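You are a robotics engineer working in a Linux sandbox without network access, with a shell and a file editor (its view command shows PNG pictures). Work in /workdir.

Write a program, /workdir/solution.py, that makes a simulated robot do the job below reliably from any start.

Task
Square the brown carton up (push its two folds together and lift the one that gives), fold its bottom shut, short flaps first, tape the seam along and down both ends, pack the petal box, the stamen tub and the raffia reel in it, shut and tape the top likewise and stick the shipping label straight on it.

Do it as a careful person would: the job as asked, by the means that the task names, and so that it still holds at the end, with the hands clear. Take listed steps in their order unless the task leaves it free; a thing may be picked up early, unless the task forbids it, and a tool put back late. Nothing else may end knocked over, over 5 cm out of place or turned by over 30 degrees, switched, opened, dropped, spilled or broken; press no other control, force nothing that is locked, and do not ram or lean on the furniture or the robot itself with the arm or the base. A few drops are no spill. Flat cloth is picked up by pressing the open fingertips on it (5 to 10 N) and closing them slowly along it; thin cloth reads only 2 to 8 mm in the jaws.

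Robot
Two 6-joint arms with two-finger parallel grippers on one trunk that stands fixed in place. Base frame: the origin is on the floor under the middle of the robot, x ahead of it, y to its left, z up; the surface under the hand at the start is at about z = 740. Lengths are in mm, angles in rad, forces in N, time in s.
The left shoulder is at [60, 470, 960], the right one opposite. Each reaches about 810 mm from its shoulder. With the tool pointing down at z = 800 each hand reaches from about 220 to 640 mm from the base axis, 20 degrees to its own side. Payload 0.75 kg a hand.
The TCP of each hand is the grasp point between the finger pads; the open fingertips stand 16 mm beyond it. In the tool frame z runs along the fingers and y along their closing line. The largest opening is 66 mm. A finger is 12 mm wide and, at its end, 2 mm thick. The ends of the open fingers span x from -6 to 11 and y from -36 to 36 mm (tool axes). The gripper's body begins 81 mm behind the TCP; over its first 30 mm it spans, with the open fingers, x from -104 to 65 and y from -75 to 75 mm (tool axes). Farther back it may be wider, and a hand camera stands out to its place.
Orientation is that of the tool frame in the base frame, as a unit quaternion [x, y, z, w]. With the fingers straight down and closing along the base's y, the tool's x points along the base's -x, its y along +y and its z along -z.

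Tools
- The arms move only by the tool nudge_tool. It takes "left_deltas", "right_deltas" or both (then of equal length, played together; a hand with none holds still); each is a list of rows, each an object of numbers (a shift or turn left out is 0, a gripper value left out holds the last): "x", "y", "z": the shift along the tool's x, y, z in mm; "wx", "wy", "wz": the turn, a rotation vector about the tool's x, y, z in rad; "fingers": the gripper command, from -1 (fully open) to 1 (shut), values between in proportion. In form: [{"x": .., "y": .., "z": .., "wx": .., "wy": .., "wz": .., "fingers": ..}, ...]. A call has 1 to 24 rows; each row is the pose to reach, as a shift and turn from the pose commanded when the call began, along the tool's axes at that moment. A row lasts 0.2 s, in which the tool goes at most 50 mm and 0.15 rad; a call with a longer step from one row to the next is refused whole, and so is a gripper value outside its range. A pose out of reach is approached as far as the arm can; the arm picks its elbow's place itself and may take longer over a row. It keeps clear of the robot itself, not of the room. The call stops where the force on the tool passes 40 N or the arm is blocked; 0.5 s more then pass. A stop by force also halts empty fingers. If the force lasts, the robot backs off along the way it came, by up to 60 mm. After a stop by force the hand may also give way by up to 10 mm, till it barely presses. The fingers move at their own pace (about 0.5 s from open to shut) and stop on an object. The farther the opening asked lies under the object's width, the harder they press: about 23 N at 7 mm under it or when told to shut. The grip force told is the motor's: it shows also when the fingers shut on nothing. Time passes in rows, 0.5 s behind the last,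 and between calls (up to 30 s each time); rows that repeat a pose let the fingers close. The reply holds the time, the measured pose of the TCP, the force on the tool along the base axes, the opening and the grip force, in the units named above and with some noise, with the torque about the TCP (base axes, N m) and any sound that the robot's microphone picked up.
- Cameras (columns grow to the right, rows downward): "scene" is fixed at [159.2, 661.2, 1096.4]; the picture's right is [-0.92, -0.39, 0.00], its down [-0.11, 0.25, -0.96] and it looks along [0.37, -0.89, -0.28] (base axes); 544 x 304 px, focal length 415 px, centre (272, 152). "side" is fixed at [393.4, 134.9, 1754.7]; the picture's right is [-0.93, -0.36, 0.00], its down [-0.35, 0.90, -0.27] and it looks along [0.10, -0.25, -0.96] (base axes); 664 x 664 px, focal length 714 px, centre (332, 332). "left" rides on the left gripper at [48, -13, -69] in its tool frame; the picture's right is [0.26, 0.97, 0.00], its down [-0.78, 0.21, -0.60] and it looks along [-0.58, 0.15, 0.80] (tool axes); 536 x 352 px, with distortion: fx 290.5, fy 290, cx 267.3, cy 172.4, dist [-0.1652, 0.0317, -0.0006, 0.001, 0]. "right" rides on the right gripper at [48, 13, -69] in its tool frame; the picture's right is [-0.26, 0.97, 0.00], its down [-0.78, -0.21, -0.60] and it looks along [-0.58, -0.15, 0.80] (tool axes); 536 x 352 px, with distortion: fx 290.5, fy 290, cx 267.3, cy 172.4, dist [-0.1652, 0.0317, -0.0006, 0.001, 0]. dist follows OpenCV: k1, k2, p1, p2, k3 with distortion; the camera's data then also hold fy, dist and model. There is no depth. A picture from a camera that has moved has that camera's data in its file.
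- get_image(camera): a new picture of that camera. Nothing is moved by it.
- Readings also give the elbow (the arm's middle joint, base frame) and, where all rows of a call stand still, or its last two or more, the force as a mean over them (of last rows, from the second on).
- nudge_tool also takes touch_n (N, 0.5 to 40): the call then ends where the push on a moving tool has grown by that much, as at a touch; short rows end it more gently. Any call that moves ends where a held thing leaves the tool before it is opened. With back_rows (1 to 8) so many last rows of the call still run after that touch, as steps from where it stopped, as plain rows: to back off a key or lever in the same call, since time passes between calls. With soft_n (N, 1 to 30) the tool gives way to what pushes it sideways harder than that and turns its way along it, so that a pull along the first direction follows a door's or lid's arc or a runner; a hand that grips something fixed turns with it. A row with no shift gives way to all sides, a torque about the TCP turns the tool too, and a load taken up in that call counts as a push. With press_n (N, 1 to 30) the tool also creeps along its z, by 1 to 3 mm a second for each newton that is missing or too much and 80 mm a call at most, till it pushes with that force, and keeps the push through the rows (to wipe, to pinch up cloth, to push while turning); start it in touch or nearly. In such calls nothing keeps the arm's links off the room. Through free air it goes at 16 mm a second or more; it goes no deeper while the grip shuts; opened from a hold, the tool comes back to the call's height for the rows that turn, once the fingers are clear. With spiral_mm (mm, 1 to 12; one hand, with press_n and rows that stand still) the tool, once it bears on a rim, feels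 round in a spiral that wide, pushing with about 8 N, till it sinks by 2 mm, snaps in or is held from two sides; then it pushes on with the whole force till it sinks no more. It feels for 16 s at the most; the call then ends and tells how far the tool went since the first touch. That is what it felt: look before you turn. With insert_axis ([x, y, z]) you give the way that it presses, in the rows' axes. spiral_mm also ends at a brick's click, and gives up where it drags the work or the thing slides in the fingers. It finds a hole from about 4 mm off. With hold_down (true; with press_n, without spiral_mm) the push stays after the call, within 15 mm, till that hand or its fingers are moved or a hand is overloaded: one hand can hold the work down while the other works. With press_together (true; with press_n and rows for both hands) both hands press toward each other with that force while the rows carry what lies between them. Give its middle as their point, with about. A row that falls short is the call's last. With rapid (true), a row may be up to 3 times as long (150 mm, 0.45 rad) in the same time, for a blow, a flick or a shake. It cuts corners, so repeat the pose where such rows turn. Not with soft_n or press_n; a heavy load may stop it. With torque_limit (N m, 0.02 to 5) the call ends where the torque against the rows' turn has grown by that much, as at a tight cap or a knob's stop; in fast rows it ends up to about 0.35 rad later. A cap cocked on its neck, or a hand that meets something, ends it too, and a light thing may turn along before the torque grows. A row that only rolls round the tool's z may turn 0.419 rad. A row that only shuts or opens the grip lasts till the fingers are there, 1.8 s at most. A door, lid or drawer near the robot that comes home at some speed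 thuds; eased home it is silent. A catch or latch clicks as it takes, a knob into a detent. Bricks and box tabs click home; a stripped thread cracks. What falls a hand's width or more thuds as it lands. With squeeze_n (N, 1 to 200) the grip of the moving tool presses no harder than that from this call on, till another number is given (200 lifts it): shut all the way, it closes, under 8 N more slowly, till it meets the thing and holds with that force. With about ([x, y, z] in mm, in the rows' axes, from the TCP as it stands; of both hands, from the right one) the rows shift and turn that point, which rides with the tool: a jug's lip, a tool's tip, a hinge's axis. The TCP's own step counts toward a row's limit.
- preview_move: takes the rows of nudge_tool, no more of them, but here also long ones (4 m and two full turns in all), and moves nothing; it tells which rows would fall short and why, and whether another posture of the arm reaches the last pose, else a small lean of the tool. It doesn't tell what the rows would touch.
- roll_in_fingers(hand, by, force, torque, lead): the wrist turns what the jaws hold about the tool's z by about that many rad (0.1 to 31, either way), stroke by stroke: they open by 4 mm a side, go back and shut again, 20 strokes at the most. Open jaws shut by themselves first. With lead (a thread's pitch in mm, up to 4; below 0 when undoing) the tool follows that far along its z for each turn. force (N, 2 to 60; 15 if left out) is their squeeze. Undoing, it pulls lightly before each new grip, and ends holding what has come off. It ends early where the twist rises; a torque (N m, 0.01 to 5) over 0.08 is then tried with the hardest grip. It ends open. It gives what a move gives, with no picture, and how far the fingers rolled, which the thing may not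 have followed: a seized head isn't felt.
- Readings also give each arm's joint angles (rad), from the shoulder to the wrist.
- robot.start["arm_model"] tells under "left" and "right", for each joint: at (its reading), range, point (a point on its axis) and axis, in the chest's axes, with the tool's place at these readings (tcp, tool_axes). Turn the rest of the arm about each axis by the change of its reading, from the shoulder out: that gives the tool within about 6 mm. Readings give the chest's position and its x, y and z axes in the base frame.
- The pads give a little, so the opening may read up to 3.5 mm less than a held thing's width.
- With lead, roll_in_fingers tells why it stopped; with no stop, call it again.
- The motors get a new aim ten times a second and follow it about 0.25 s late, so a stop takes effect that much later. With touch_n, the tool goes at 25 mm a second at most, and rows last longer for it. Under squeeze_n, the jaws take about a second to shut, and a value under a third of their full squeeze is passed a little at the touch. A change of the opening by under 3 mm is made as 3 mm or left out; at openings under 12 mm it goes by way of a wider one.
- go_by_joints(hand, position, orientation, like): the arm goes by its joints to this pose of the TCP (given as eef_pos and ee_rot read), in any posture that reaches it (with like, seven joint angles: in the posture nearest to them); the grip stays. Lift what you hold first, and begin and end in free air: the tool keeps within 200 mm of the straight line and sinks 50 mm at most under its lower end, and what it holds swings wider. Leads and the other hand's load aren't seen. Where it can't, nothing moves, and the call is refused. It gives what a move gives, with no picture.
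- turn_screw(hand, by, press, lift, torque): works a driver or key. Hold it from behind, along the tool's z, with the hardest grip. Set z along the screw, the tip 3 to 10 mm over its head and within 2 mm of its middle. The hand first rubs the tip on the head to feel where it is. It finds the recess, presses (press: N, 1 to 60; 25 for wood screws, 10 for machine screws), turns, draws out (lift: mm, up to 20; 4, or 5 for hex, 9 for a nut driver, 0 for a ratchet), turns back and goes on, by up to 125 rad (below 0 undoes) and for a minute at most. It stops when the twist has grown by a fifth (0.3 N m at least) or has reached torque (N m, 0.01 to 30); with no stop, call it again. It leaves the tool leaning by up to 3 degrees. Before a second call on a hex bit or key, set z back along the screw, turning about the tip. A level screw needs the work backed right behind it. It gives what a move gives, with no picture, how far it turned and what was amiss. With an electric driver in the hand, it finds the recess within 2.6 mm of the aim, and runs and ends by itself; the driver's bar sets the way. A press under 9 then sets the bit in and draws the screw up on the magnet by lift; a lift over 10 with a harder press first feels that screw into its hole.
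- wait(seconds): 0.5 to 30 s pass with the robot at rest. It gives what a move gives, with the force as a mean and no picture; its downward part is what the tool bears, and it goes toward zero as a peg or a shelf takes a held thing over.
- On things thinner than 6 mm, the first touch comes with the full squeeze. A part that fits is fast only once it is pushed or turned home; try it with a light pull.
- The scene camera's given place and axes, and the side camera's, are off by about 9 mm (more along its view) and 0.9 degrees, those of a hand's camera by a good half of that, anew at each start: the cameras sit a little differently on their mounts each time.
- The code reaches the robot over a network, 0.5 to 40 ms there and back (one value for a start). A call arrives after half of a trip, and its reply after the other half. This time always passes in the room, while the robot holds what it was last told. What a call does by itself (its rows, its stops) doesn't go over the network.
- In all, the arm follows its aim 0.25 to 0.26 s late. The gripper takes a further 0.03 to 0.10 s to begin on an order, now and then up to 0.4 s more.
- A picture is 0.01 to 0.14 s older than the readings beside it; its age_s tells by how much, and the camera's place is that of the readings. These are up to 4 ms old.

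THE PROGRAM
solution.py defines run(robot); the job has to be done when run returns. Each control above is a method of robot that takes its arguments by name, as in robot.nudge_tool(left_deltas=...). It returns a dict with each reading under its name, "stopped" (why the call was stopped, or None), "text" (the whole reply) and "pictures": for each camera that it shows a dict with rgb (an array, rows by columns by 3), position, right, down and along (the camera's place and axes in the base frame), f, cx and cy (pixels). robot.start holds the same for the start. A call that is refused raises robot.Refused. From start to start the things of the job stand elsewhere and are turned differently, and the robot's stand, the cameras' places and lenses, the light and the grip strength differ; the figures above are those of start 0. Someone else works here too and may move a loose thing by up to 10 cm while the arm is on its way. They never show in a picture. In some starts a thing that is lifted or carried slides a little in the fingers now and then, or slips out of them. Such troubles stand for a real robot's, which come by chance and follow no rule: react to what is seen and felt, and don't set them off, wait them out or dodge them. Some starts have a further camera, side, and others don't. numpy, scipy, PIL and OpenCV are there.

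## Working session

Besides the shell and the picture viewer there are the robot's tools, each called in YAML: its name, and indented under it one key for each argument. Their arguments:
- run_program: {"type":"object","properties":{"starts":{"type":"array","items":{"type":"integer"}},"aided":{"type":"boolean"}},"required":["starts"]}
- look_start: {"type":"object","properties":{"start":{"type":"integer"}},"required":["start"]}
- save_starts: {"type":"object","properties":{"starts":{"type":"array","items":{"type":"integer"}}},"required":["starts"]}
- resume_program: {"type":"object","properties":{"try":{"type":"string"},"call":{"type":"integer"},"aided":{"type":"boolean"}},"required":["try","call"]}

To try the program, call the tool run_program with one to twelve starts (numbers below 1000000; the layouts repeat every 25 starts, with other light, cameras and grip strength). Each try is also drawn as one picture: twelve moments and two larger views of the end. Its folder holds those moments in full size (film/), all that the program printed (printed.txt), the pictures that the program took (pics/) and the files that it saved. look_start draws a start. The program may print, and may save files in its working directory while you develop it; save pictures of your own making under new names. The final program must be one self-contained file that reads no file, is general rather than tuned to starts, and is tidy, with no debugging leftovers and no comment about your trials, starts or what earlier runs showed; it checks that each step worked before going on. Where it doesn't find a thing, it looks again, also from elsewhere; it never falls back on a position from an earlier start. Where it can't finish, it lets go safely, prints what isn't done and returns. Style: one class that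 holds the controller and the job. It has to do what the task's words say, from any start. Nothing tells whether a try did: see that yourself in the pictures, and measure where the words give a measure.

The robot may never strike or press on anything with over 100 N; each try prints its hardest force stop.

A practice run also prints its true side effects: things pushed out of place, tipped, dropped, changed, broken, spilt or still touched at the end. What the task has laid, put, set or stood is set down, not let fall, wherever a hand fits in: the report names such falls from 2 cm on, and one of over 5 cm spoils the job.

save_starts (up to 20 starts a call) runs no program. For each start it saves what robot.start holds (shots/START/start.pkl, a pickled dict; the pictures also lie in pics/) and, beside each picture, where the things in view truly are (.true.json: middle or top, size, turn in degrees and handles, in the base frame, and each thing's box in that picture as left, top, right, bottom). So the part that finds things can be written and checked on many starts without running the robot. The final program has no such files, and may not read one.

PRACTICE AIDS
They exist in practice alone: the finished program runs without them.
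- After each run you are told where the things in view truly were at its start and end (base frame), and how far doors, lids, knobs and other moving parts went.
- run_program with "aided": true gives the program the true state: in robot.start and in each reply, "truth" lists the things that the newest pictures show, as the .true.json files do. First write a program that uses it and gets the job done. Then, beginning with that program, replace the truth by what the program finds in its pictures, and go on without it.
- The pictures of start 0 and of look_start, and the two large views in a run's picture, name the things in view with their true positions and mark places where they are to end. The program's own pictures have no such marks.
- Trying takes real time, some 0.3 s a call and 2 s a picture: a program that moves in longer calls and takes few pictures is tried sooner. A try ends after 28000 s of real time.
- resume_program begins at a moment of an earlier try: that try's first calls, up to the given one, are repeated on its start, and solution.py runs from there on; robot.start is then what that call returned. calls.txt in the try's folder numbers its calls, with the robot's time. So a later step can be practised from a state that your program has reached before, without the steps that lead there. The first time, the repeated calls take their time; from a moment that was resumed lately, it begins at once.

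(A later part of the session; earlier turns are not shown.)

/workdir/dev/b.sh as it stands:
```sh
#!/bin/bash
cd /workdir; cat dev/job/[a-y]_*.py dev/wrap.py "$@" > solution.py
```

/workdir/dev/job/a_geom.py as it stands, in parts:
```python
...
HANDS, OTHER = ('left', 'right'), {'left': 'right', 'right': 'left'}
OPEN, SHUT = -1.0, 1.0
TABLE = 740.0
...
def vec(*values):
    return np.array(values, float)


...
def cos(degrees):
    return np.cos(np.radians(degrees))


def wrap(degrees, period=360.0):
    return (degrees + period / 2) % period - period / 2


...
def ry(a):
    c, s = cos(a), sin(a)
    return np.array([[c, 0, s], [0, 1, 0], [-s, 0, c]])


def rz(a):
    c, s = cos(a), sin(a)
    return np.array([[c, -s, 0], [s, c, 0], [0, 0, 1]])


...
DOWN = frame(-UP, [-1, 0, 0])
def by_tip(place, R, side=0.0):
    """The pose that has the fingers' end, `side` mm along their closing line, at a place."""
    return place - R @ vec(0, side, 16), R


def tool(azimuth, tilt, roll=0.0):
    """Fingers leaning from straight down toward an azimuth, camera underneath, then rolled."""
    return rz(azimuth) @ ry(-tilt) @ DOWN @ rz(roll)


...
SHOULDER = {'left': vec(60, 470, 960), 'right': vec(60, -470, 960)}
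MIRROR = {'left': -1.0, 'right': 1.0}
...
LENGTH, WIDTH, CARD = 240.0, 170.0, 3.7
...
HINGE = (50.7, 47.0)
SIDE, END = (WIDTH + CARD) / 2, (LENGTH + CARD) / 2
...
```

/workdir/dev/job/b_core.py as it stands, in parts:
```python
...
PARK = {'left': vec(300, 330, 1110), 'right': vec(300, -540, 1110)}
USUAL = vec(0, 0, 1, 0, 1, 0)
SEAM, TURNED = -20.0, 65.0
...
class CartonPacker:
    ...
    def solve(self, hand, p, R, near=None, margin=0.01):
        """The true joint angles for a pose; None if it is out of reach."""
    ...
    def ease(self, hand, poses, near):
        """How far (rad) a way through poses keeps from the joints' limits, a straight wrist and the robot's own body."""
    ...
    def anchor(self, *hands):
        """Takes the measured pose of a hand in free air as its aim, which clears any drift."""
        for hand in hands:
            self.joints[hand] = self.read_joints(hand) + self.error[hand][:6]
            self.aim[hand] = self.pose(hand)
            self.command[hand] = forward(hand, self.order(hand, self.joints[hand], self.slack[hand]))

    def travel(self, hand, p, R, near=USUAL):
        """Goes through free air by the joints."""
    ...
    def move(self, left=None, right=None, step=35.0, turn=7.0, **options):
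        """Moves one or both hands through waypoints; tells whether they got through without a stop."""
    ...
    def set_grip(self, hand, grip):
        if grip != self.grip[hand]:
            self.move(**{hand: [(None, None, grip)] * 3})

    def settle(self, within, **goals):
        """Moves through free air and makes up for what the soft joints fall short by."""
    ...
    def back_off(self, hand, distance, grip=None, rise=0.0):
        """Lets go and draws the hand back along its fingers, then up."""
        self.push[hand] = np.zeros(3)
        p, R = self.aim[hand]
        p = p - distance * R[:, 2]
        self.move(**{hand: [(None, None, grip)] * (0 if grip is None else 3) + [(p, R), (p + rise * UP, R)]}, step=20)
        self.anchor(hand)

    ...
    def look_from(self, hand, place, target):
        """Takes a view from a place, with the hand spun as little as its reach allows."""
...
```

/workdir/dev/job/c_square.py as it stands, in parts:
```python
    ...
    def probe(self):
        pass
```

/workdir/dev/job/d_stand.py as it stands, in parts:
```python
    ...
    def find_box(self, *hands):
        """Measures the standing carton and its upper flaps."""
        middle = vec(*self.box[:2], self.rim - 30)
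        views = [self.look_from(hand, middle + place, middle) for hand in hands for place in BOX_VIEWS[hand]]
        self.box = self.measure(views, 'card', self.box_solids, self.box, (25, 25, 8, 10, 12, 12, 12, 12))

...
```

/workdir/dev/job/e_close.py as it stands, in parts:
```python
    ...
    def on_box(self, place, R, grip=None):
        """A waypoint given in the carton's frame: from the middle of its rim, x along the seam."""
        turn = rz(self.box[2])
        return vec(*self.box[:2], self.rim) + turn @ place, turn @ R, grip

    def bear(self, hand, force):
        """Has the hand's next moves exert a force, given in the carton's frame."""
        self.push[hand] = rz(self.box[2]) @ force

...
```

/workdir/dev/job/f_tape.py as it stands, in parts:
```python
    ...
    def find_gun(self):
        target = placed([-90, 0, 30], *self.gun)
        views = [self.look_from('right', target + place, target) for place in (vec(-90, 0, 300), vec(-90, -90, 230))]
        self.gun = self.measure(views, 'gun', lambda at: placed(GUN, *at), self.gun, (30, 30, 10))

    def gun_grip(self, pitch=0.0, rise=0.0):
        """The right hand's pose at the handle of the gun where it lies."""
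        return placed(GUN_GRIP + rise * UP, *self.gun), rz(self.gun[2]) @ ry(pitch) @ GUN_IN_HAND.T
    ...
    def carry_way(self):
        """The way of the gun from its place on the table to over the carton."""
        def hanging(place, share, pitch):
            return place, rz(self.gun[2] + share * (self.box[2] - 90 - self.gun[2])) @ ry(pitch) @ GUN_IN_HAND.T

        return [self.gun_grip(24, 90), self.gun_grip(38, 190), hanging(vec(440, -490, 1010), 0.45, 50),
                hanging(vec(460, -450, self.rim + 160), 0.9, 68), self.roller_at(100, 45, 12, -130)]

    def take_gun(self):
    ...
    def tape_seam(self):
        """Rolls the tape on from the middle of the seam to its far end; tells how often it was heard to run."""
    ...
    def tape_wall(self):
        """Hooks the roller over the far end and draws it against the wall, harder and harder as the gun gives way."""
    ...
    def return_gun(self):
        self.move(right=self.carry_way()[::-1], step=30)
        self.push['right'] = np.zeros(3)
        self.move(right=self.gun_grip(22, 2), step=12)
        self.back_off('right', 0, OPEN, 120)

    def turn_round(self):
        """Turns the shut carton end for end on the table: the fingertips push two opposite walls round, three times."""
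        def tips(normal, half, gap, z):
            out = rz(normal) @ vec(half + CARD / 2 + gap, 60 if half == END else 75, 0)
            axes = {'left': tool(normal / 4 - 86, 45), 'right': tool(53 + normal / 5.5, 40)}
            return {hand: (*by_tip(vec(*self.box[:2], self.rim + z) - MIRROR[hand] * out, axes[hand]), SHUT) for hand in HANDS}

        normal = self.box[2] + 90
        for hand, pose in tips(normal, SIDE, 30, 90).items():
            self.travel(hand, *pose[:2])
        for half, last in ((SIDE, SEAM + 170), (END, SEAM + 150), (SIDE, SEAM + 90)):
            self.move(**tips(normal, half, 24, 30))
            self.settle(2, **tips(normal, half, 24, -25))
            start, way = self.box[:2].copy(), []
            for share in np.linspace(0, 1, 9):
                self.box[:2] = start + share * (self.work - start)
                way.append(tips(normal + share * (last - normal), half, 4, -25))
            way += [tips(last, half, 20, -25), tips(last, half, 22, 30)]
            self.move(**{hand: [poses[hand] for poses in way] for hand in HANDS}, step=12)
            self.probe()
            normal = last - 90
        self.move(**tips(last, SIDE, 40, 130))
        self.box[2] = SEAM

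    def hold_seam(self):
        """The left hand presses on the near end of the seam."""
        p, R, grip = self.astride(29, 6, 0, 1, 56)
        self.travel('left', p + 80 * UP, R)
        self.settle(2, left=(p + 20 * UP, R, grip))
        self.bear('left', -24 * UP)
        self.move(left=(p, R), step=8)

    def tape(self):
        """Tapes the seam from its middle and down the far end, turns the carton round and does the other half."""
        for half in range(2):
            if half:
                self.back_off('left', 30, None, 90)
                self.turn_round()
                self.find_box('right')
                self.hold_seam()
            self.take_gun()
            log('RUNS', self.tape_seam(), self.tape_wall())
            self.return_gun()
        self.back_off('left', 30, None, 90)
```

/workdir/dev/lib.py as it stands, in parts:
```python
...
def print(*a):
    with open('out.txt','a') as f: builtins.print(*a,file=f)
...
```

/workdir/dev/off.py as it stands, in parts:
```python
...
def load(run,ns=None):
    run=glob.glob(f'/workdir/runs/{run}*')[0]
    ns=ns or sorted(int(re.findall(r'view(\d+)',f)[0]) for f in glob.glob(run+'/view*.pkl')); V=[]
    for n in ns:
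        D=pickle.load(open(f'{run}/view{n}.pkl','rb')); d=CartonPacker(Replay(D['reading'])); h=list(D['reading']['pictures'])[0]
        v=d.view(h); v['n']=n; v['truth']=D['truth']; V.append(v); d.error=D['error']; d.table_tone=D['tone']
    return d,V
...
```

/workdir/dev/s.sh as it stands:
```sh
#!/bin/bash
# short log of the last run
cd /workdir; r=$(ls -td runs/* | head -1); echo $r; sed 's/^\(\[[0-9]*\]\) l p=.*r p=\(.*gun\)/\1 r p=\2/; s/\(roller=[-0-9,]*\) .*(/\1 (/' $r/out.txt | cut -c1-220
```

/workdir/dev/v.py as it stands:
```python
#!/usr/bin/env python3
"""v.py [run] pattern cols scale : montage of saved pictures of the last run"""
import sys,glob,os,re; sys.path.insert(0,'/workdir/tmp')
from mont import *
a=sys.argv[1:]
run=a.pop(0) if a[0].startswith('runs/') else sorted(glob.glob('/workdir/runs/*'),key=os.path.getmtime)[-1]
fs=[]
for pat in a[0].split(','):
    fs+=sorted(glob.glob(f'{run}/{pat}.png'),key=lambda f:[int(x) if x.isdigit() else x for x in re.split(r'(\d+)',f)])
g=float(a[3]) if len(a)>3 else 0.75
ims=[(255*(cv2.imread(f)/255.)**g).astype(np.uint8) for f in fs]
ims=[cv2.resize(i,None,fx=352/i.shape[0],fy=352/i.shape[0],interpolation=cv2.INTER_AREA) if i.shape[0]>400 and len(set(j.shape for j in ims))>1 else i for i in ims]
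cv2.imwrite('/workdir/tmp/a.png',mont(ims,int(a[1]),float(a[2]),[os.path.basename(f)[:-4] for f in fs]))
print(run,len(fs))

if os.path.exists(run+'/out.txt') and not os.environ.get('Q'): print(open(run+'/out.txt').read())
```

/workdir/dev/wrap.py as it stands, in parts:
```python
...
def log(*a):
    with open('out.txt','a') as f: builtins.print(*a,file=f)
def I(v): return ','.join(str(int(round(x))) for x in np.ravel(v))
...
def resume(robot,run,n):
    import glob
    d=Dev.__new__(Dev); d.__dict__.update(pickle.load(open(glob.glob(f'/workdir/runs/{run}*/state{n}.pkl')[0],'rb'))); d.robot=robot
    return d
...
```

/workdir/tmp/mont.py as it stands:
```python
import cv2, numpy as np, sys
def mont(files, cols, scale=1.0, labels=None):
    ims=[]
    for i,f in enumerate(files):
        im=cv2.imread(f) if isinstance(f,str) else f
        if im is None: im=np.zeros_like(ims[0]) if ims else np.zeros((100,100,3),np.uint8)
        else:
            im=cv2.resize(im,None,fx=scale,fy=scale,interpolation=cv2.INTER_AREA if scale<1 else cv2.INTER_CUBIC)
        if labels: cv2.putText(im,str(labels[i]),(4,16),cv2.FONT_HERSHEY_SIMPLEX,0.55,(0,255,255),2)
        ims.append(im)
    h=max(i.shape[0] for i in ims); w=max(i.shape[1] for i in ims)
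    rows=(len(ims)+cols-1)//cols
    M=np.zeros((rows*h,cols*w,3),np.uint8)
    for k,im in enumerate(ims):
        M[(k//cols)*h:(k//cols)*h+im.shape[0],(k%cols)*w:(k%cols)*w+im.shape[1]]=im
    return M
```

View /workdir/tmp/a.png

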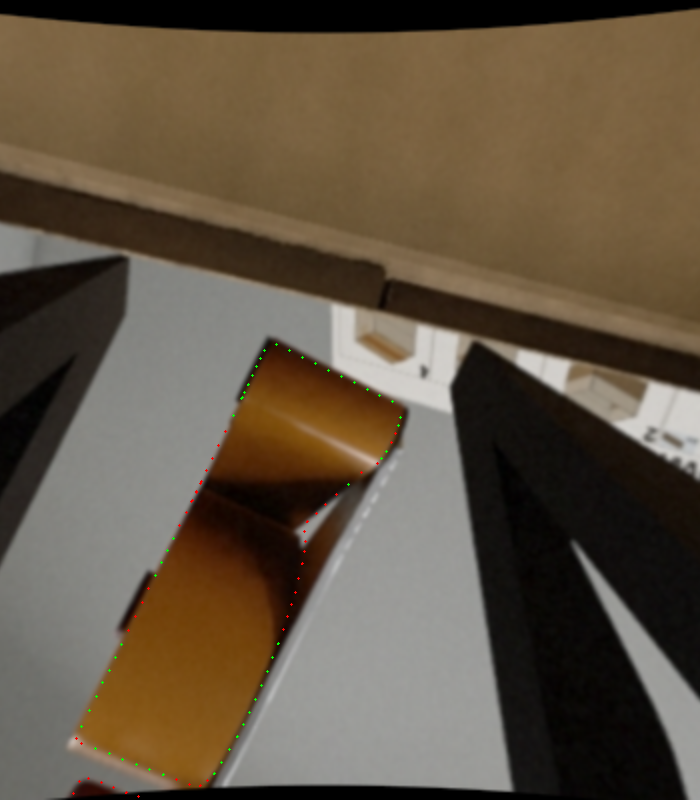

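```bash
cd /workdir; ls -t runs | head -3; ls runs/095_start9/*.png; Q=1 python3 dev/v.py runs/095_start9 'p35[56],p37[12],p37[89],p38[67]' 2 0.9
```

```text
095_start9
094_start9
093_start9
runs/095_start9/film.png
runs/095_start9/p325.png
runs/095_start9/p329.png
runs/095_start9/p335.png
runs/095_start9/p343.png
runs/095_start9/p351.png
runs/095_start9/p353.png
runs/095_start9/p355.png
runs/095_start9/p371.png
runs/095_start9/p378.png
runs/095_start9/p386.png
runs/095_start9 4
```

View /workdir/tmp/a.png

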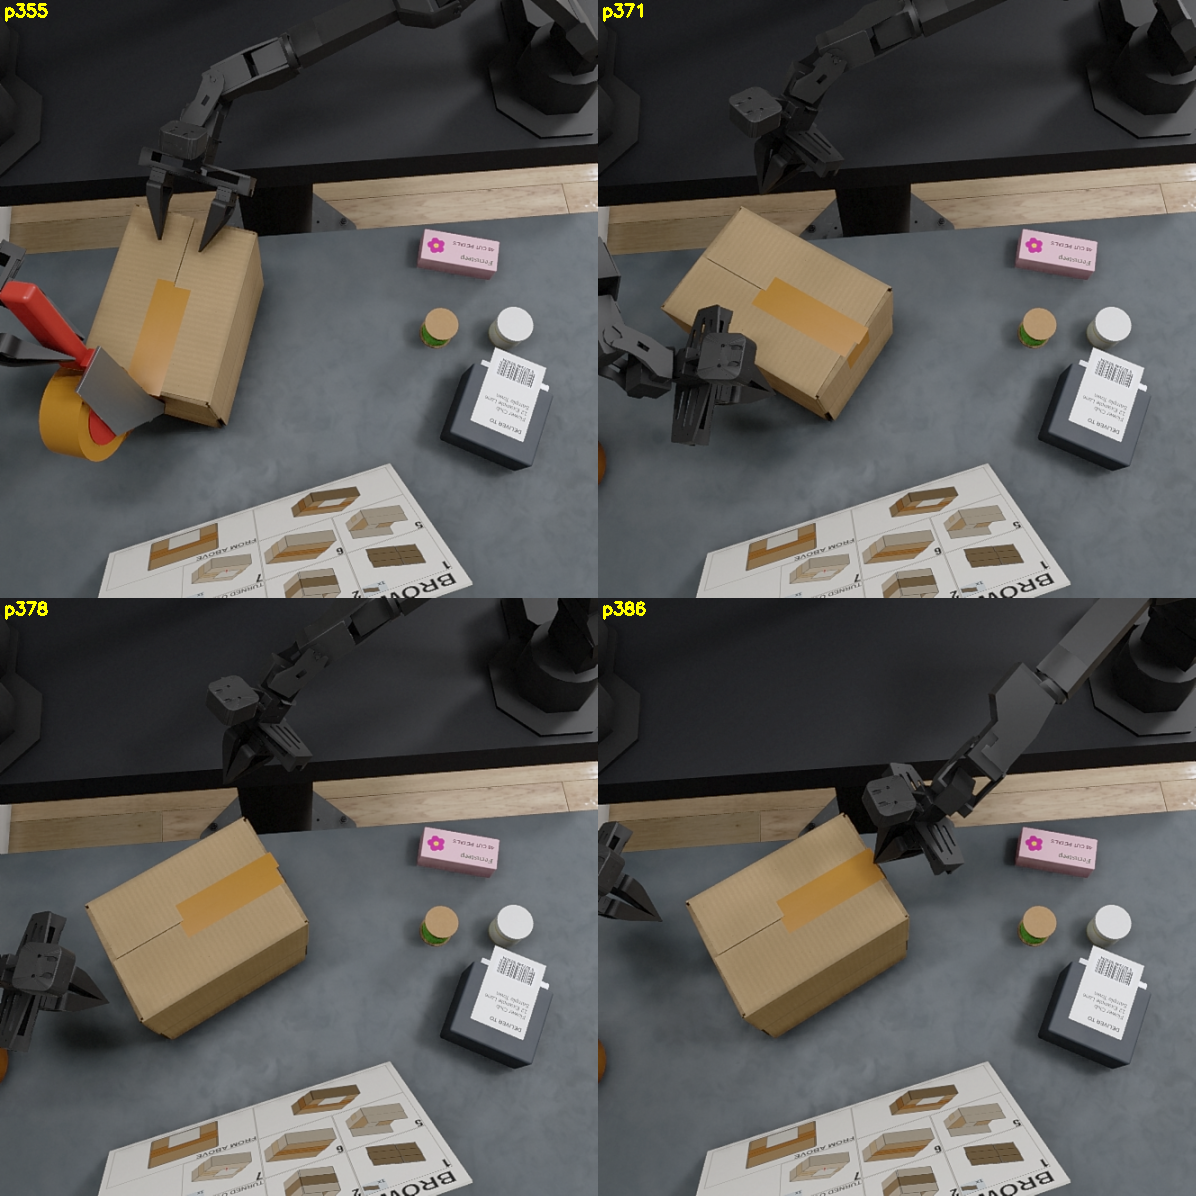

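```bash
cd /workdir; python3 - <<'E'
p='dev/job/f_tape.py'; s=open(p).read()
a=s.index("    def turn_round"); b=s.index("    def hold_seam")
s=s[:a]+'''    def shove(self, normal, turn):
        """Shut fingertips push two opposite walls round and toward the working place; the left one's faces `normal`."""
        half, lever = (END, 50) if abs(wrap(normal - self.box[2], 180)) < 45 else (SIDE, 70)

        def tips(gap, z):
            angle = normal + self.box[2] - start[2]
            out = rz(angle) @ vec(half + CARD / 2 + gap, lever * np.sign(turn), 0)
            axes = {'left': tool(angle / 4 - 86, 45), 'right': tool(53 + angle / 5.5, 40)}
            return {hand: (*by_tip(vec(*self.box[:2], self.rim + z) - MIRROR[hand] * out, axes[hand]), SHUT) for hand in HANDS}

        start = self.box[:3].copy()
        for hand, pose in tips(30, 90).items():
            self.travel(hand, *pose[:2])
        self.move(**tips(24, 25))
        self.settle(2, **tips(16, -25))
        way = []
        for share in np.linspace(0, 1, 9):
            self.box[:3] = start + share * np.r_[self.work - start[:2], turn]
            way.append(tips(1, -25))
        way += [tips(20, -25), tips(40, 100)]
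        self.move(**{hand: [poses[hand] for poses in way] for hand in HANDS}, step=12)
        self.anchor(*HANDS)
        self.probe()
        self.travel('left', PARK['left'], DOWN)
        self.find_box('right')

    def turn_round(self):
        """Turns the shut carton end for end on the table."""
        self.box[2] -= 180
        for _ in range(7):
            if self.box[2] > SEAM - 5:
                return
            normal = 30 + (self.box[2] - 30) % 90
            self.shove(normal, min(SEAM - self.box[2], 145 - normal))
        raise RuntimeError('the carton does not turn round')

'''+s[b:]
s=s.replace("""                self.turn_round()
                self.find_box('right')
""","""                self.turn_round()
""")
s=s.replace("""        self.move(right=self.carry_way()[::-1], step=30)
""","""        self.gun = self.gun_home - self.hold[0] * rz(self.gun_home[2])[:, 0]
        self.move(right=self.carry_way()[::-1], step=30)
""")
s=s.replace("""self.gun, (30, 30, 10))
""","""self.gun, (30, 30, 10))
        if self.gun_home is None or np.linalg.norm(self.gun - self.gun_home) > 25:
            self.gun_home = self.gun
""")
open(p,'w').write(s)
E
cat > dev/f4.py <<'E'
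def main(robot):
    d=resume(robot,'095_start9',364); d.gun_home=vec(589.2,-468.6,9)
    d.turn_round(); d.hold_seam(); d.take_gun(); log('RUNS',d.tape_seam(),d.tape_wall()); d.return_gun(); d.back_off('left',30,None,90)
    d.probe(); d.find_gun()
    c=vec(*d.box[:2],d.rim); d.look_from('right',c+rz(d.box[2])@(200,-160,120),c); d.look_from('right',c+rz(d.box[2])@(-60,-60,260),c)
E
sed -n 355,368p runs/095_start9/calls.txt | cut -c1-150; bash dev/b.sh dev/f4.py
```

```text
355 344.1 s nudge_tool
356 344.1 s get_image
357 346.6 s nudge_tool
358 352.0 s nudge_tool
359 353.7 s nudge_tool
360 355.8 s nudge_tool
361 358.7 s nudge_tool
362 361.0 s nudge_tool
363 363.4 s go_by_joints
364 364.8 s go_by_joints
365 366.2 s nudge_tool
366 368.2 s nudge_tool
367 369.0 s nudge_tool
368 369.7 s nudge_tool
```

```bash
cd /workdir; sed -i "s/'095_start9',364/'095_start9',362/" dev/f4.py; bash dev/b.sh dev/f4.py; python3 dev/mock.py 095_start9 362
```

```text
mock ok
```

resume_program:
  try: "095_start9"
  call: 362
  aided: true

```text
start 9: the program ran to its end; ended at 514 s after 122 calls; force stops 0; side effects: none; picture: runs/096_start9/film.png
truly, at the start (base frame, mm): brown carton middle [433.0, -36.0, 742.0], turned -104.0 degrees; petal box middle [319.0, 286.0, 760.0], turned -106.0 degrees; brown carton inside top [390.0, -25.0, 828.0], turned -104.0 degrees; stamen tub middle [453.0, 343.0, 769.0], turned -90.0 degrees; raffia reel middle [442.0, 235.0, 765.0], turned -84.0 degrees; shipping label middle [560.0, 308.0, 815.0], turned -118.0 degrees; brown carton left bottom flap middle [354.0, 19.0, 749.0], turned to 0.0 degrees (shut 90.0, open 0.0); brown carton front bottom flap middle [342.0, -14.0, 742.0], turned to 0.0 degrees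 (shut 90.0, open 0.0); brown carton left wall middle [441.0, -2.0, 749.0], turned to 2.0 degrees (shut 90.0, open 0.0); brown carton back bottom flap middle [302.0, -179.0, 752.0], turned to 0.0 degrees (shut 90.0, open 0.0); brown carton back wall middle [393.0, -201.0, 752.0], turned to 178.0 degrees (shut 90.0, open 0.0); brown carton left top flap middle [529.0, -23.0, 749.0], turned to 0.0 degrees (shut 90.0, open 0.0); brown carton front top flap middle [524.0, -58.0, 742.0], turned to 0.0 degrees (shut 90.0, open 0.0); brown carton back top flap middle [484.0, -223.0, 752.0], turned to 0.0 degrees (shut 90.0, open 0.0); label feeder middle [583.0, 296.0, 777.0], turned -118.0 degrees; carton leaflet middle [776.0, -47.0, 873.0], turned -77.0 degrees
truly, at the end (base frame, mm): brown carton middle [385.0, -223.0, 876.0], turned -22.0 degrees; petal box middle [319.0, 286.0, 760.0], turned -106.0 degrees; brown carton inside top [418.0, -142.0, 921.0], turned -22.0 degrees; stamen tub middle [453.0, 343.0, 769.0], turned -90.0 degrees; raffia reel middle [442.0, 235.0, 765.0], turned -84.0 degrees; shipping label middle [560.0, 308.0, 815.0], turned -118.0 degrees; brown carton left bottom flap middle [348.0, -115.0, 923.0], turned to 90.0 degrees (shut 90.0, open 0.0); brown carton front bottom flap middle [402.0, -183.0, 927.0], turned to 90.3 degrees (shut 90.0, open 0.0); brown carton left wall middle [309.0, -97.0, 876.0], turned to 87.8 degrees (shut 90.0, open 0.0); brown carton back bottom flap middle [441.0, -104.0, 927.0], turned to 90.3 degrees (shut 90.0, open 0.0); brown carton right bottom flap middle [495.0, -172.0, 923.0], turned to 90.0 degrees (shut 90.0, open 0.0); brown carton back wall middle [457.0, -64.0, 876.0], turned to 92.2 degrees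 (shut 90.0, open 0.0); brown carton left top flap middle [308.0, -97.0, 787.0], turned to -0.2 degrees (shut 90.0, open 0.0); brown carton right wall middle [534.0, -190.0, 876.0], turned to 87.8 degrees (shut 90.0, open 0.0); brown carton front top flap middle [385.0, -222.0, 783.0], turned to 0.3 degrees (shut 90.0, open 0.0); brown carton back top flap middle [457.0, -65.0, 783.0], turned to 0.6 degrees (shut 90.0, open 0.0)
truly, parts that move: brown carton left bottom flap turns from 90 (shut) to 0 (open) degrees: 0 at the start, 0 to 90 on the way, 90 at the end; brown carton front bottom flap turns from 90 (shut) to 0 (open) degrees: 0 at the start, 0 to 90.3 on the way, 90.3 at the end; brown carton left wall turns from 90 (shut) to 0 (open) degrees: 2 at the start, 2 to 87.8 on the way, 87.8 at the end; brown carton back bottom flap turns from 90 (shut) to 0 (open) degrees: 0 at the start, 0 to 90.3 on the way, 90.3 at the end; brown carton back wall turns from 90 (shut) to 0 (open) degrees: 178 at the start, 92.2 to 178 on the way, 92.2 at the end; brown carton left top flap turns from 90 (shut) to 0 (open) degrees: 0 at the start, -0.2 to 0 on the way, -0.2 at the end; brown carton front top flap turns from 90 (shut) to 0 (open) degrees: 0 at the start, -0.7 to 0.5 on the way, 0.3 at the end; brown carton back top flap turns from 90 (shut) to 0 (open) degrees: 0 at the start, 0 to 2.2 on the way, 0.6 at the end
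```

```bash
cd /workdir; bash dev/s.sh
```

```text
runs/096_start9
[370] l p=267,-116,1035 e=0,0,0 F=0,1,-5 r p=564,-168,1035 e=0,0,0 F=-8,-3,-3 w 88 B 90 90 90 90 T 0 1 ? 0 (350,-84,876 -127 90)
  seen card [ 421.1 -131.9 -126.2   87.2   87.    83.3   87.8   90.1] [ 0.3  0.4  0.2  0.3  1.5  3.3  2.5 12. ] 226 44
[386] l p=250,-79,1035 e=0,0,0 F=0,0,-4 r p=582,-204,1044 e=0,0,0 F=-11,-3,-4 w 88 B 90 90 90 90 T 0 1 -0 0 (372,-202,876 -36 90)
  seen card [ 426.3 -128.2  -35.4   88.4   87.2   85.4   98.9   91.6] [ 0.4  0.4  0.3  0.3  2.8  2.2  8.  11.6] 183 47
[404] l p=398,18,1040 e=0,0,0 F=-1,0,-5 r p=438,-295,1040 e=0,0,0 F=0,0,-4 w 88 B 90 90 90 90 T 0 0 ? 0 (385,-223,876 -22 90)
  seen card [ 423.7 -138.8  -22.1   89.1   85.7   85.4  105.2   90.5] [ 0.3  0.4  0.3  0.4  2.7  1.3 10.2 11.6] 174 54
  seen gun [ 596.1 -475.2    8.7] [0.3 0.3 0.1] 194 35
  seen gun [12.3  4.8  8.5  5.3] [0.4 1.9 0.8 0.4] 49 29
[435] r p=391,-160,1159 e=0,0,0 F=-6,-4,-6 w=21.8 t=466 gun h=12,5,8 tw=-0 pv=3 roller=-12,8,32 (385,-223,876 -22 90)
  TEXT 438 ['heard: rip']
  seen gun [ 9.  -2.2  5.9  4.6] [0.9 1.  0.6 0.3] 49 43
[440] r p=385,-166,1142 e=-1,-2,0 F=5,3,4 w=21.8 t=468 gun h=12,5,8 tw=-0 pv=4 roller=-16,3,16 (385,-223,876 -22 90)
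  TEXT 442 ['heard: rip']
  TEXT 443 ['heard: rip']
  seen gun [ 8.7 -3.1  4.9  4.2] [0.9 1.4 0.5 0.2] 73 30
[446] r p=432,-182,1142 e=-2,1,1 F=-6,-2,-1 w=21.8 t=472 gun h=11,5,8 tw=-0 pv=4 roller=30,7,17 (385,-223,876 -22 90)
  TEXT 447 ['heard: rip']
  TEXT 449 ['heard: rip']
  TEXT 451 ['heard: rip']
  seen gun [ 7.9 -4.4  4.2  4.3] [0.9 2.1 0.6 0.3] 54 36
[454] r p=494,-208,1142 e=-2,1,1 F=-7,-1,0 w=21.8 t=478 gun h=12,5,8 tw=-0 pv=4 roller=98,7,16 (385,-223,876 -22 90)
  TEXT 455 ['heard: rip']
  TEXT 459 ['heard: snap']
  TEXT 460 ['heard: rip']
[461] r p=495,-214,1112 e=7,-7,-5 F=13,2,-3 w=22.0 t=484 gun h=12,4,8 tw=1 pv=4 roller=137,-4,-12 (385,-223,876 -22 90)
  TEXT 462 ['heard: rip']
[463] r p=507,-216,1101 e=5,-8,1 F=-5,-4,-6 w=22.3 t=485 gun h=12,3,7 tw=3 pv=4 roller=139,-1,-24 (385,-223,876 -22 90)
  TEXT 464 ['heard: rip']
[465] r p=522,-222,1081 e=5,-10,2 F=-4,-3,-5 w=22.9 t=486 gun h=13,1,7 tw=5 pv=3 roller=137,-2,-46 (385,-223,876 -22 90)
RUNS 7 3
  TEXT 467 ['heard: snap']
[472] l p=323,-94,1041 e=0,0,0 F=1,1,-4 r p=498,-515,890 e=0,0,1 F=0,0,-5 w 88 B 90 90 90 90 T 0 1 ? ? (385,-223,876 -22 90)
  seen gun [ 585.9 -477.2    9.1] [0.4 0.3 0.1] 192 40
```

```bash
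cd /workdir; ls runs/096_start9/pics | tail -4; python3 - <<'E'
import cv2,glob,sys; sys.path.insert(0,'tmp'); from mont import mont
fs=sorted(glob.glob('runs/096_start9/pics/*right*.png'))[-2:]
ims=[cv2.imread('runs/096_start9/p471.png')[60:560,0:536]]+[cv2.imread(f) for f in fs]
cv2.imwrite('tmp/a.png',mont([(255*(i/255.)**0.75).astype('uint8') for i in ims],3,0.9,['side','end','top']))
E
```

```text
538_right.json
538_right.png
541_right.json
541_right.png
```

View /workdir/tmp/a.png

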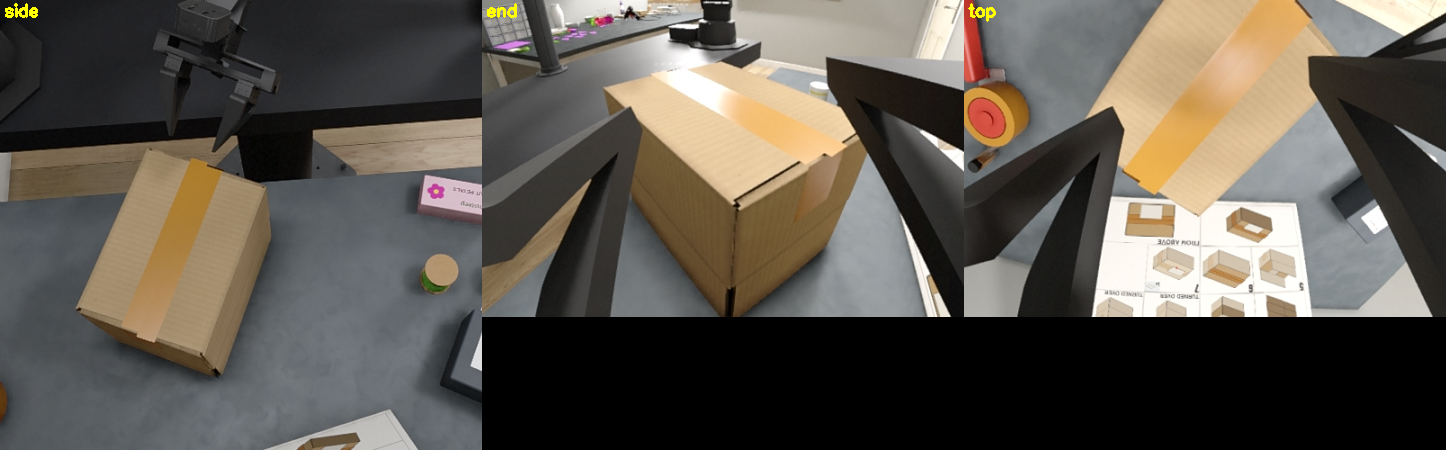

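```bash
cd /workdir; cat > dev/job/g_flip.py <<'E'

    # ------------------------------------------------------------ turning the carton over

    def clamp(self, height, roll, tilt, gap):
        """Both hands' open fingertips on the middle of the long walls, rolled about the line between them."""
        half = SIDE + CARD / 2 + gap + 6 * abs(cos(tilt))
        return {hand: self.on_box(*by_tip(vec(0, -MIRROR[hand] * half, TABLE + height - self.rim), ry(roll) @ tool(90 * MIRROR[hand], tilt)), OPEN)
                for hand in HANDS}

    def turn_over(self):
        """Lifts the carton between both hands, rolls it end over end and sets it on its bottom."""
        low, high = 75, self.rim - TABLE - 75
        for hand, pose in self.clamp(high + 140, ROLL, 135, 40).items():
            self.set_grip(hand, OPEN)
            self.travel(hand, *pose[:2])
        self.move(**self.clamp(high + 30, ROLL, 135, 25))
        self.settle(1.5, **self.clamp(high, ROLL, 135, 6))
        self.move(**self.clamp(high, ROLL, 135, 0), step=4)
        for hand in HANDS:
            self.bear(hand, vec(0, 14 * MIRROR[hand], 0))
        for stations in ([(high, ROLL, 135)] * 3, [(150, ROLL, 135), (195, ROLL, 105), (195, ROLL, 90)], [(195, ROLL * k / 6, 90) for k in (5, 4, 3)],
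                         [(195, ROLL * k / 6, 90) for k in (2, 1, 0)], [(180, 0, 70), (120, 0, 45), (low + 15, 0, 45)], [(low + 8, 0, 45), (low, 0, 45)]):
            way = [self.clamp(*station, -1) for station in stations]
            self.move(**{hand: [poses[hand] for poses in way] for hand in HANDS}, step=12, turn=6)
            self.probe()
        self.push = {hand: np.zeros(3) for hand in HANDS}
        way = [self.clamp(low, 0, 45, 15), self.clamp(low + 50, 0, 45, 50), self.clamp(low + 200, 0, 45, 60)]
        self.move(**{hand: [poses[hand] for poses in way] for hand in HANDS}, step=20)
        self.anchor(*HANDS)
        self.rim = TABLE + 2 * HINGE[0] + CARD / 2
        self.box[3:] = 180 - self.box[3], 0, 0, 0, 0
E
cat > tmp/o2.py <<'E'
exec(open('/workdir/dev/off.py').read())
d,V=load('096'); d.rim=927.4
for ROLL in (180,-180):
  for x,y in((410,-140),(490,-140),(490,-170),(450,-170)):
    d.box=vec(x,y,-20,90,0,0,0,0); high=112; low=75
    st=[(high+140,ROLL,135),(high,ROLL,135),(150, ROLL, 135), (195, ROLL, 105), (195, ROLL, 90)]+[(195,ROLL*k/6,90) for k in range(5,-1,-1)]+[(180, 0, 70), (120, 0, 45),(low,0,45),(low+200,0,45)]
    for h in HANDS:
        way=[d.clamp(*s,0)[h] for s in st]
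        print(ROLL,x,y,h,round(d.ease(h,way,USUAL),2),round(d.ease(h,way[::-1],USUAL),2),[I(np.degrees(q)) if q is not None else None for q in [d.solve(h,*way[i][:2],USUAL) for i in (1,4,7,10,13)]], round(max(np.linalg.norm(w[0]-200*w[1][:,2]-SHOULDER[h]) for w in way)))
E
python3 tmp/o2.py
```

```text
180 410 -140 left -1.0 -1.0 ['41,57,46,46,66,95', '35,59,57,97,76,63', '35,59,57,97,76,-27', '35,59,57,97,76,-117', '41,60,47,48,63,-88'] 613
180 410 -140 right 0.16 0.16 ['21,10,135,87,33,54', '10,22,142,119,82,14', '10,22,142,119,82,-76', '10,22,142,-61,-82,14', '21,18,135,-81,-33,40'] 352
180 490 -140 left -1.0 -1.0 [None, None, None, None, None] 672
180 490 -140 right 0.33 0.33 ['16,20,118,74,36,66', '8,28,125,115,78,24', '8,28,125,115,78,-66', '8,28,125,-65,-78,24', '16,26,118,82,35,-125'] 416
180 490 -170 left -1.0 -1.0 [None, None, None, None, None] 689
180 490 -170 right 0.34 0.34 ['11,19,119,72,39,63', '3,28,126,110,80,25', '3,28,126,110,80,-65', '3,28,126,-70,-80,25', '11,25,120,80,38,-127'] 409
180 450 -170 left -1.0 -1.0 [None, None, None, None, None] 660
180 450 -170 right 0.26 0.26 ['13,14,128,78,37,57', '3,24,134,112,82,20', '3,24,134,112,82,-70', '3,24,134,-68,-82,20', '13,21,129,-93,-36,46'] 376
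-180 410 -140 left -1.0 -1.0 ['41,57,46,46,66,95', '35,59,57,97,76,63', '35,59,57,-83,-76,-27', '35,59,57,97,76,-117', '41,60,47,48,63,-88'] 613
-180 410 -140 right -1.0 -1.0 ['21,10,135,87,33,54', '10,22,142,119,82,14', '10,22,142,119,82,104', '10,22,142,-61,-82,14', '21,18,135,-81,-33,40'] 352
-180 490 -140 left -1.0 -1.0 [None, None, None, None, None] 672
-180 490 -140 right -1.0 -1.0 ['16,20,118,74,36,66', '8,28,125,115,78,24', '8,28,125,115,78,114', '8,28,125,-65,-78,24', '16,26,118,82,35,-125'] 416
-180 490 -170 left -1.0 -1.0 [None, None, None, None, None] 689
-180 490 -170 right -1.0 -1.0 ['11,19,119,72,39,63', '3,28,126,110,80,25', '3,28,126,110,80,115', '3,28,126,-70,-80,25', '11,25,120,80,38,-127'] 409
-180 450 -170 left -1.0 -1.0 [None, None, None, None, None] 660
-180 450 -170 right -1.0 -1.0 ['13,14,128,78,37,57', '3,24,134,112,82,20', '3,24,134,112,82,110', '3,24,134,-68,-82,20', '13,21,129,-93,-36,46'] 376
```

```bash
cd /workdir; sed -i 's/d.box=vec(x,y,-20,/d.box=vec(x,y,PSI,/; s/^for ROLL in (180,-180):/for ROLL,PSI in ((180,10),(180,20),(-180,15)):/; s/((410,-140),(490,-140),(490,-170),(450,-170))/((410,-140),(490,-140))/' tmp/o2.py; python3 tmp/o2.py
```

```text
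180 410 -140 left 0.37 0.37 ['50,37,86,53,26,108', '46,38,101,138,57,26', '46,38,101,138,57,-64', '46,38,101,-42,-57,26', '50,41,87,62,24,-82'] 523
180 410 -140 right 0.56 0.56 ['13,26,107,55,59,58', '4,36,107,86,93,37', '4,36,107,86,93,-53', '4,36,107,86,93,-143', '13,31,108,58,56,-128'] 453
180 490 -140 left 0.35 0.35 ['44,47,67,45,37,114', '39,46,84,127,54,38', '39,46,84,127,54,-52', '39,46,84,-53,-54,38', '44,50,68,49,34,-72'] 573
180 490 -140 right 0.42 0.42 ['11,37,86,50,67,66', '4,46,85,86,95,49', '4,46,85,86,95,-41', '4,46,85,86,95,-131', '11,42,86,52,64,-118'] 524
180 410 -140 left 0.14 0.14 ['55,34,91,44,15,126', '53,35,107,159,54,13', '53,35,107,-21,-54,103', '53,35,107,-21,-54,13', '55,38,92,60,12,-70'] 508
180 410 -140 right 0.45 0.45 ['13,32,96,49,68,57', '6,42,93,80,100,44', '6,42,93,80,100,-46', '6,42,93,80,100,-136', '13,36,97,51,65,-127'] 491
180 490 -140 left 0.32 0.32 ['48,42,75,39,25,127', '45,42,93,146,50,24', '45,42,93,146,50,-66', '45,42,93,-34,-50,24', '48,46,76,46,22,-60'] 554
180 490 -140 right 0.26 0.26 ['11,45,71,46,78,65', '5,55,66,82,103,58', '5,55,66,82,103,-32', '5,55,66,82,103,-122', '11,49,72,46,75,-118'] 563
-180 410 -140 left -1.0 -1.0 ['52,35,89,51,20,115', '49,36,104,148,55,20', '49,36,104,-32,-55,-70', '49,36,104,-32,-55,20', '52,39,90,62,18,-78'] 514
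-180 410 -140 right -1.0 -1.0 ['13,29,102,52,64,58', '5,39,100,82,97,40', '5,39,100,82,97,130', '5,39,100,82,97,-140', '13,34,102,54,61,-127'] 472
-180 490 -140 left -1.0 -1.0 ['45,44,71,43,31,119', '42,44,89,136,52,31', '42,44,89,-44,-52,-59', '42,44,89,-44,-52,31', '45,48,72,49,28,-67'] 562
-180 490 -140 right -1.0 -1.0 ['11,41,79,48,72,65', '4,50,76,84,99,53', '4,50,76,84,99,143', '4,50,76,84,99,-127', '11,45,79,49,69,-118'] 543
```

```bash
cd /workdir; sed -i 's/ROLL \* k \/ 6/30 * k/g; s/ROLL/180/g' dev/job/g_flip.py; sed -i 's/        low, high = 75, self.rim - TABLE - 75/        self.shove(self.box[2] + 90, 10 - self.box[2])\n&/' dev/job/g_flip.py
python3 - <<'E'
p='/workdir/dev/job/d_stand.py'; s=open(p).read()
s=s.replace("self.box, (25, 25, 8, 10, 12, 12, 12, 12))","self.box, np.r_[25, 25, 8, 10, np.where(self.box[4:] > 85, 0.5, 12)])")
open(p,'w').write(s)
E
cat > dev/f5.py <<'E'
def main(robot):
    d=resume(robot,'096_start9',471); d.box[4:]=90
    d.turn_over(); d.probe(); d.travel('left',PARK['left'],DOWN); d.find_box('right','left'); d.probe()
E
bash dev/b.sh dev/f5.py; python3 dev/mock.py 096_start9 471
```

```text
mock ok
```

resume_program:
  try: "096_start9"
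  call: 471
  aided: true

```text
start 9: the program ran to its end; ended at 567 s after 51 calls; force stops 3, the hardest at 58 N; side effects: none; picture: runs/097_start9/film.png
truly, at the start (base frame, mm): brown carton middle [433.0, -36.0, 742.0], turned -104.0 degrees; petal box middle [319.0, 286.0, 760.0], turned -106.0 degrees; brown carton inside top [390.0, -25.0, 828.0], turned -104.0 degrees; stamen tub middle [453.0, 343.0, 769.0], turned -90.0 degrees; raffia reel middle [442.0, 235.0, 765.0], turned -84.0 degrees; shipping label middle [560.0, 308.0, 815.0], turned -118.0 degrees; brown carton left bottom flap middle [354.0, 19.0, 749.0], turned to 0.0 degrees (shut 90.0, open 0.0); brown carton front bottom flap middle [342.0, -14.0, 742.0], turned to 0.0 degrees (shut 90.0, open 0.0); brown carton left wall middle [441.0, -2.0, 749.0], turned to 2.0 degrees (shut 90.0, open 0.0); brown carton back bottom flap middle [302.0, -179.0, 752.0], turned to 0.0 degrees (shut 90.0, open 0.0); brown carton back wall middle [393.0, -201.0, 752.0], turned to 178.0 degrees (shut 90.0, open 0.0); brown carton left top flap middle [529.0, -23.0, 749.0], turned to 0.0 degrees (shut 90.0, open 0.0); brown carton front top flap middle [524.0, -58.0, 742.0], turned to 0.0 degrees (shut 90.0, open 0.0); brown carton back top flap middle [484.0, -223.0, 752.0], turned to 0.0 degrees (shut 90.0, open 0.0); label feeder middle [583.0, 296.0, 777.0], turned -118.0 degrees; carton leaflet middle [776.0, -47.0, 873.0], turned -77.0 degrees
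truly, at the end (base frame, mm): brown carton middle [512.0, -192.0, 876.0], turned 9.0 degrees; petal box middle [319.0, 286.0, 760.0], turned -106.0 degrees; brown carton inside top [499.0, -107.0, 921.0], turned 9.0 degrees; stamen tub middle [453.0, 343.0, 769.0], turned -90.0 degrees; raffia reel middle [442.0, 235.0, 765.0], turned -84.0 degrees; shipping label middle [560.0, 308.0, 815.0], turned -118.0 degrees; brown carton back bottom flap middle [498.0, -62.0, 927.0], turned to 90.2 degrees (shut 90.0, open 0.0); brown carton back wall middle [492.0, -20.0, 876.0], turned to 92.2 degrees (shut 90.0, open 0.0); brown carton left bottom flap middle [424.0, -119.0, 923.0], turned to 89.9 degrees (shut 90.0, open 0.0); brown carton front bottom flap middle [505.0, -150.0, 927.0], turned to 90.2 degrees (shut 90.0, open 0.0); brown carton right bottom flap middle [579.0, -93.0, 923.0], turned to 89.9 degrees (shut 90.0, open 0.0); brown carton back top flap middle [492.0, -21.0, 783.0], turned to 1.7 degrees (shut 90.0, open 0.0); brown carton left wall middle [381.0, -124.0, 876.0], turned to 87.8 degrees (shut 90.0, open 0.0); red tape gun middle [547.0, -496.0, 769.0], turned 9.0 degrees; brown carton right wall middle [622.0, -88.0, 876.0], turned to 87.8 degrees (shut 90.0, open 0.0); brown carton front top flap middle [512.0, -193.0, 783.0], turned to -1.3 degrees (shut 90.0, open 0.0)
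truly, parts that move: brown carton left bottom flap turns from 90 (shut) to 0 (open) degrees: 0 at the start, 0 to 90 on the way, 89.9 at the end; brown carton front bottom flap turns from 90 (shut) to 0 (open) degrees: 0 at the start, 0 to 90.3 on the way, 90.2 at the end; brown carton left wall turns from 90 (shut) to 0 (open) degrees: 2 at the start, 2 to 87.8 on the way, 87.8 at the end; brown carton back bottom flap turns from 90 (shut) to 0 (open) degrees: 0 at the start, 0 to 90.3 on the way, 90.2 at the end; brown carton back wall turns from 90 (shut) to 0 (open) degrees: 178 at the start, 92.2 to 178 on the way, 92.2 at the end; brown carton left top flap turns from 90 (shut) to 0 (open) degrees: 0 at the start, -0.2 to 0 on the way, -0.2 at the end; brown carton front top flap turns from 90 (shut) to 0 (open) degrees: 0 at the start, -3.3 to 0.5 on the way, -1.3 at the end; brown carton back top flap turns from 90 (shut) to 0 (open) degrees: 0 at the start, 0 to 1.7 on the way, 1.7 at the end
```

```bash
cd /workdir; bash dev/s.sh; Q=1 python3 dev/v.py 'p*' 3 0.7
```

```text
runs/097_start9
[477] l p=326,-16,1037 e=0,0,0 F=-1,-1,-5 r p=509,-265,1034 e=0,0,0 F=0,1,-4 w 88 B 90 90 90 90 T 0 0 -0 0 (432,-228,876 8 90)
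  seen card [ 425.6 -137.3    7.7   86.6   90.    90.    90.    90. ] [0.5 0.5 0.4 0.5 0.5 0.5 0.5 0.5] 147 89
[496] l p=413,-33,864 e=1,2,0 F=-4,17,2 r p=444,-241,866 e=5,-2,2 F=-3,-16,1 w 88 B 90 90 90 90 T 0 0 ? 0 (432,-227,876 8 90)
[498] l p=403,-41,937 e=-9,-7,2 F=0,-1,2 r p=432,-230,936 e=-7,10,1 F=-6,0,3 w 88 B 90 90 90 90 T 0 0 ? 0 (429,-227,876 7 90)
[500] l p=401,-42,961 e=-11,-8,26 F=-8,9,16 r p=438,-235,962 e=-1,5,27 F=-12,-13,30 w 88 B 90 90 90 90 T 0 0 ? 0 (472,-221,876 10 90)
[502] l p=400,-42,939 e=-12,-8,4 F=-2,1,3 r p=437,-232,940 e=-3,8,5 F=2,-1,4 w 88 B 90 90 90 90 T 0 ? ? 0 (516,-212,876 11 90)
  TEXT 503 ['stopped in row 9 (right hand): the force on the tool passed its limit at 52 N (the readings are from after the stop); the commanded pose is now the me']
[503] l p=407,-55,943 e=0,0,0 F=4,-7,3 r p=435,-210,948 e=0,0,0 F=1,0,3 
[504] l p=407,-55,943 e=0,0,0 F=4,-7,3 r p=435,-210,948 e=0,0,0 F=1,0,3 w 88 B 90 90 90 90 T 0 ? ? 0 (520,-209,876 12 90)
  TEXT 505 ['stopped in row 5 (right hand): the force on the tool passed its limit at 56 N (the readings are from after the stop); the commanded pose is now the me']
[505] l p=408,-55,945 e=0,0,0 F=1,-3,0 r p=438,-210,945 e=0,0,0 F=-1,-1,2 
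[506] l p=408,-55,945 e=0,0,0 F=1,-3,0 r p=438,-210,945 e=0,0,0 F=-1,-1,2 w 88 B 90 90 90 90 T -1 ? ? 0 (520,-207,876 12 90)
  TEXT 507 ['stopped in row 4 (right hand): the force on the tool passed its limit at 58 N (the readings are from after the stop); the commanded pose is now the me']
[507] l p=412,-47,943 e=0,0,0 F=-1,2,1 r p=444,-221,944 e=0,0,0 F=-1,-1,3 
[508] l p=412,-47,943 e=0,0,0 F=-1,2,1 r p=444,-221,944 e=0,0,0 F=-1,-1,3 w 88 B 90 90 90 90 T -3 ? ? 0 (523,-202,876 12 90)
  seen card [ 503.  -104.1    8.3   88.6    3.     2.2    1.4    2.2] [0.3 0.2 0.2 0.2 0.6 0.5 0.4 0.4] 324 152
[522] l p=443,112,1036 e=0,0,-1 F=11,-7,4 r p=463,-376,1039 e=0,-1,3 F=-8,0,-1 w 88 B 90 90 90 90 T -1 2 ? ? (512,-192,876 9 90)
/workdir/runs/097_start9 9
```

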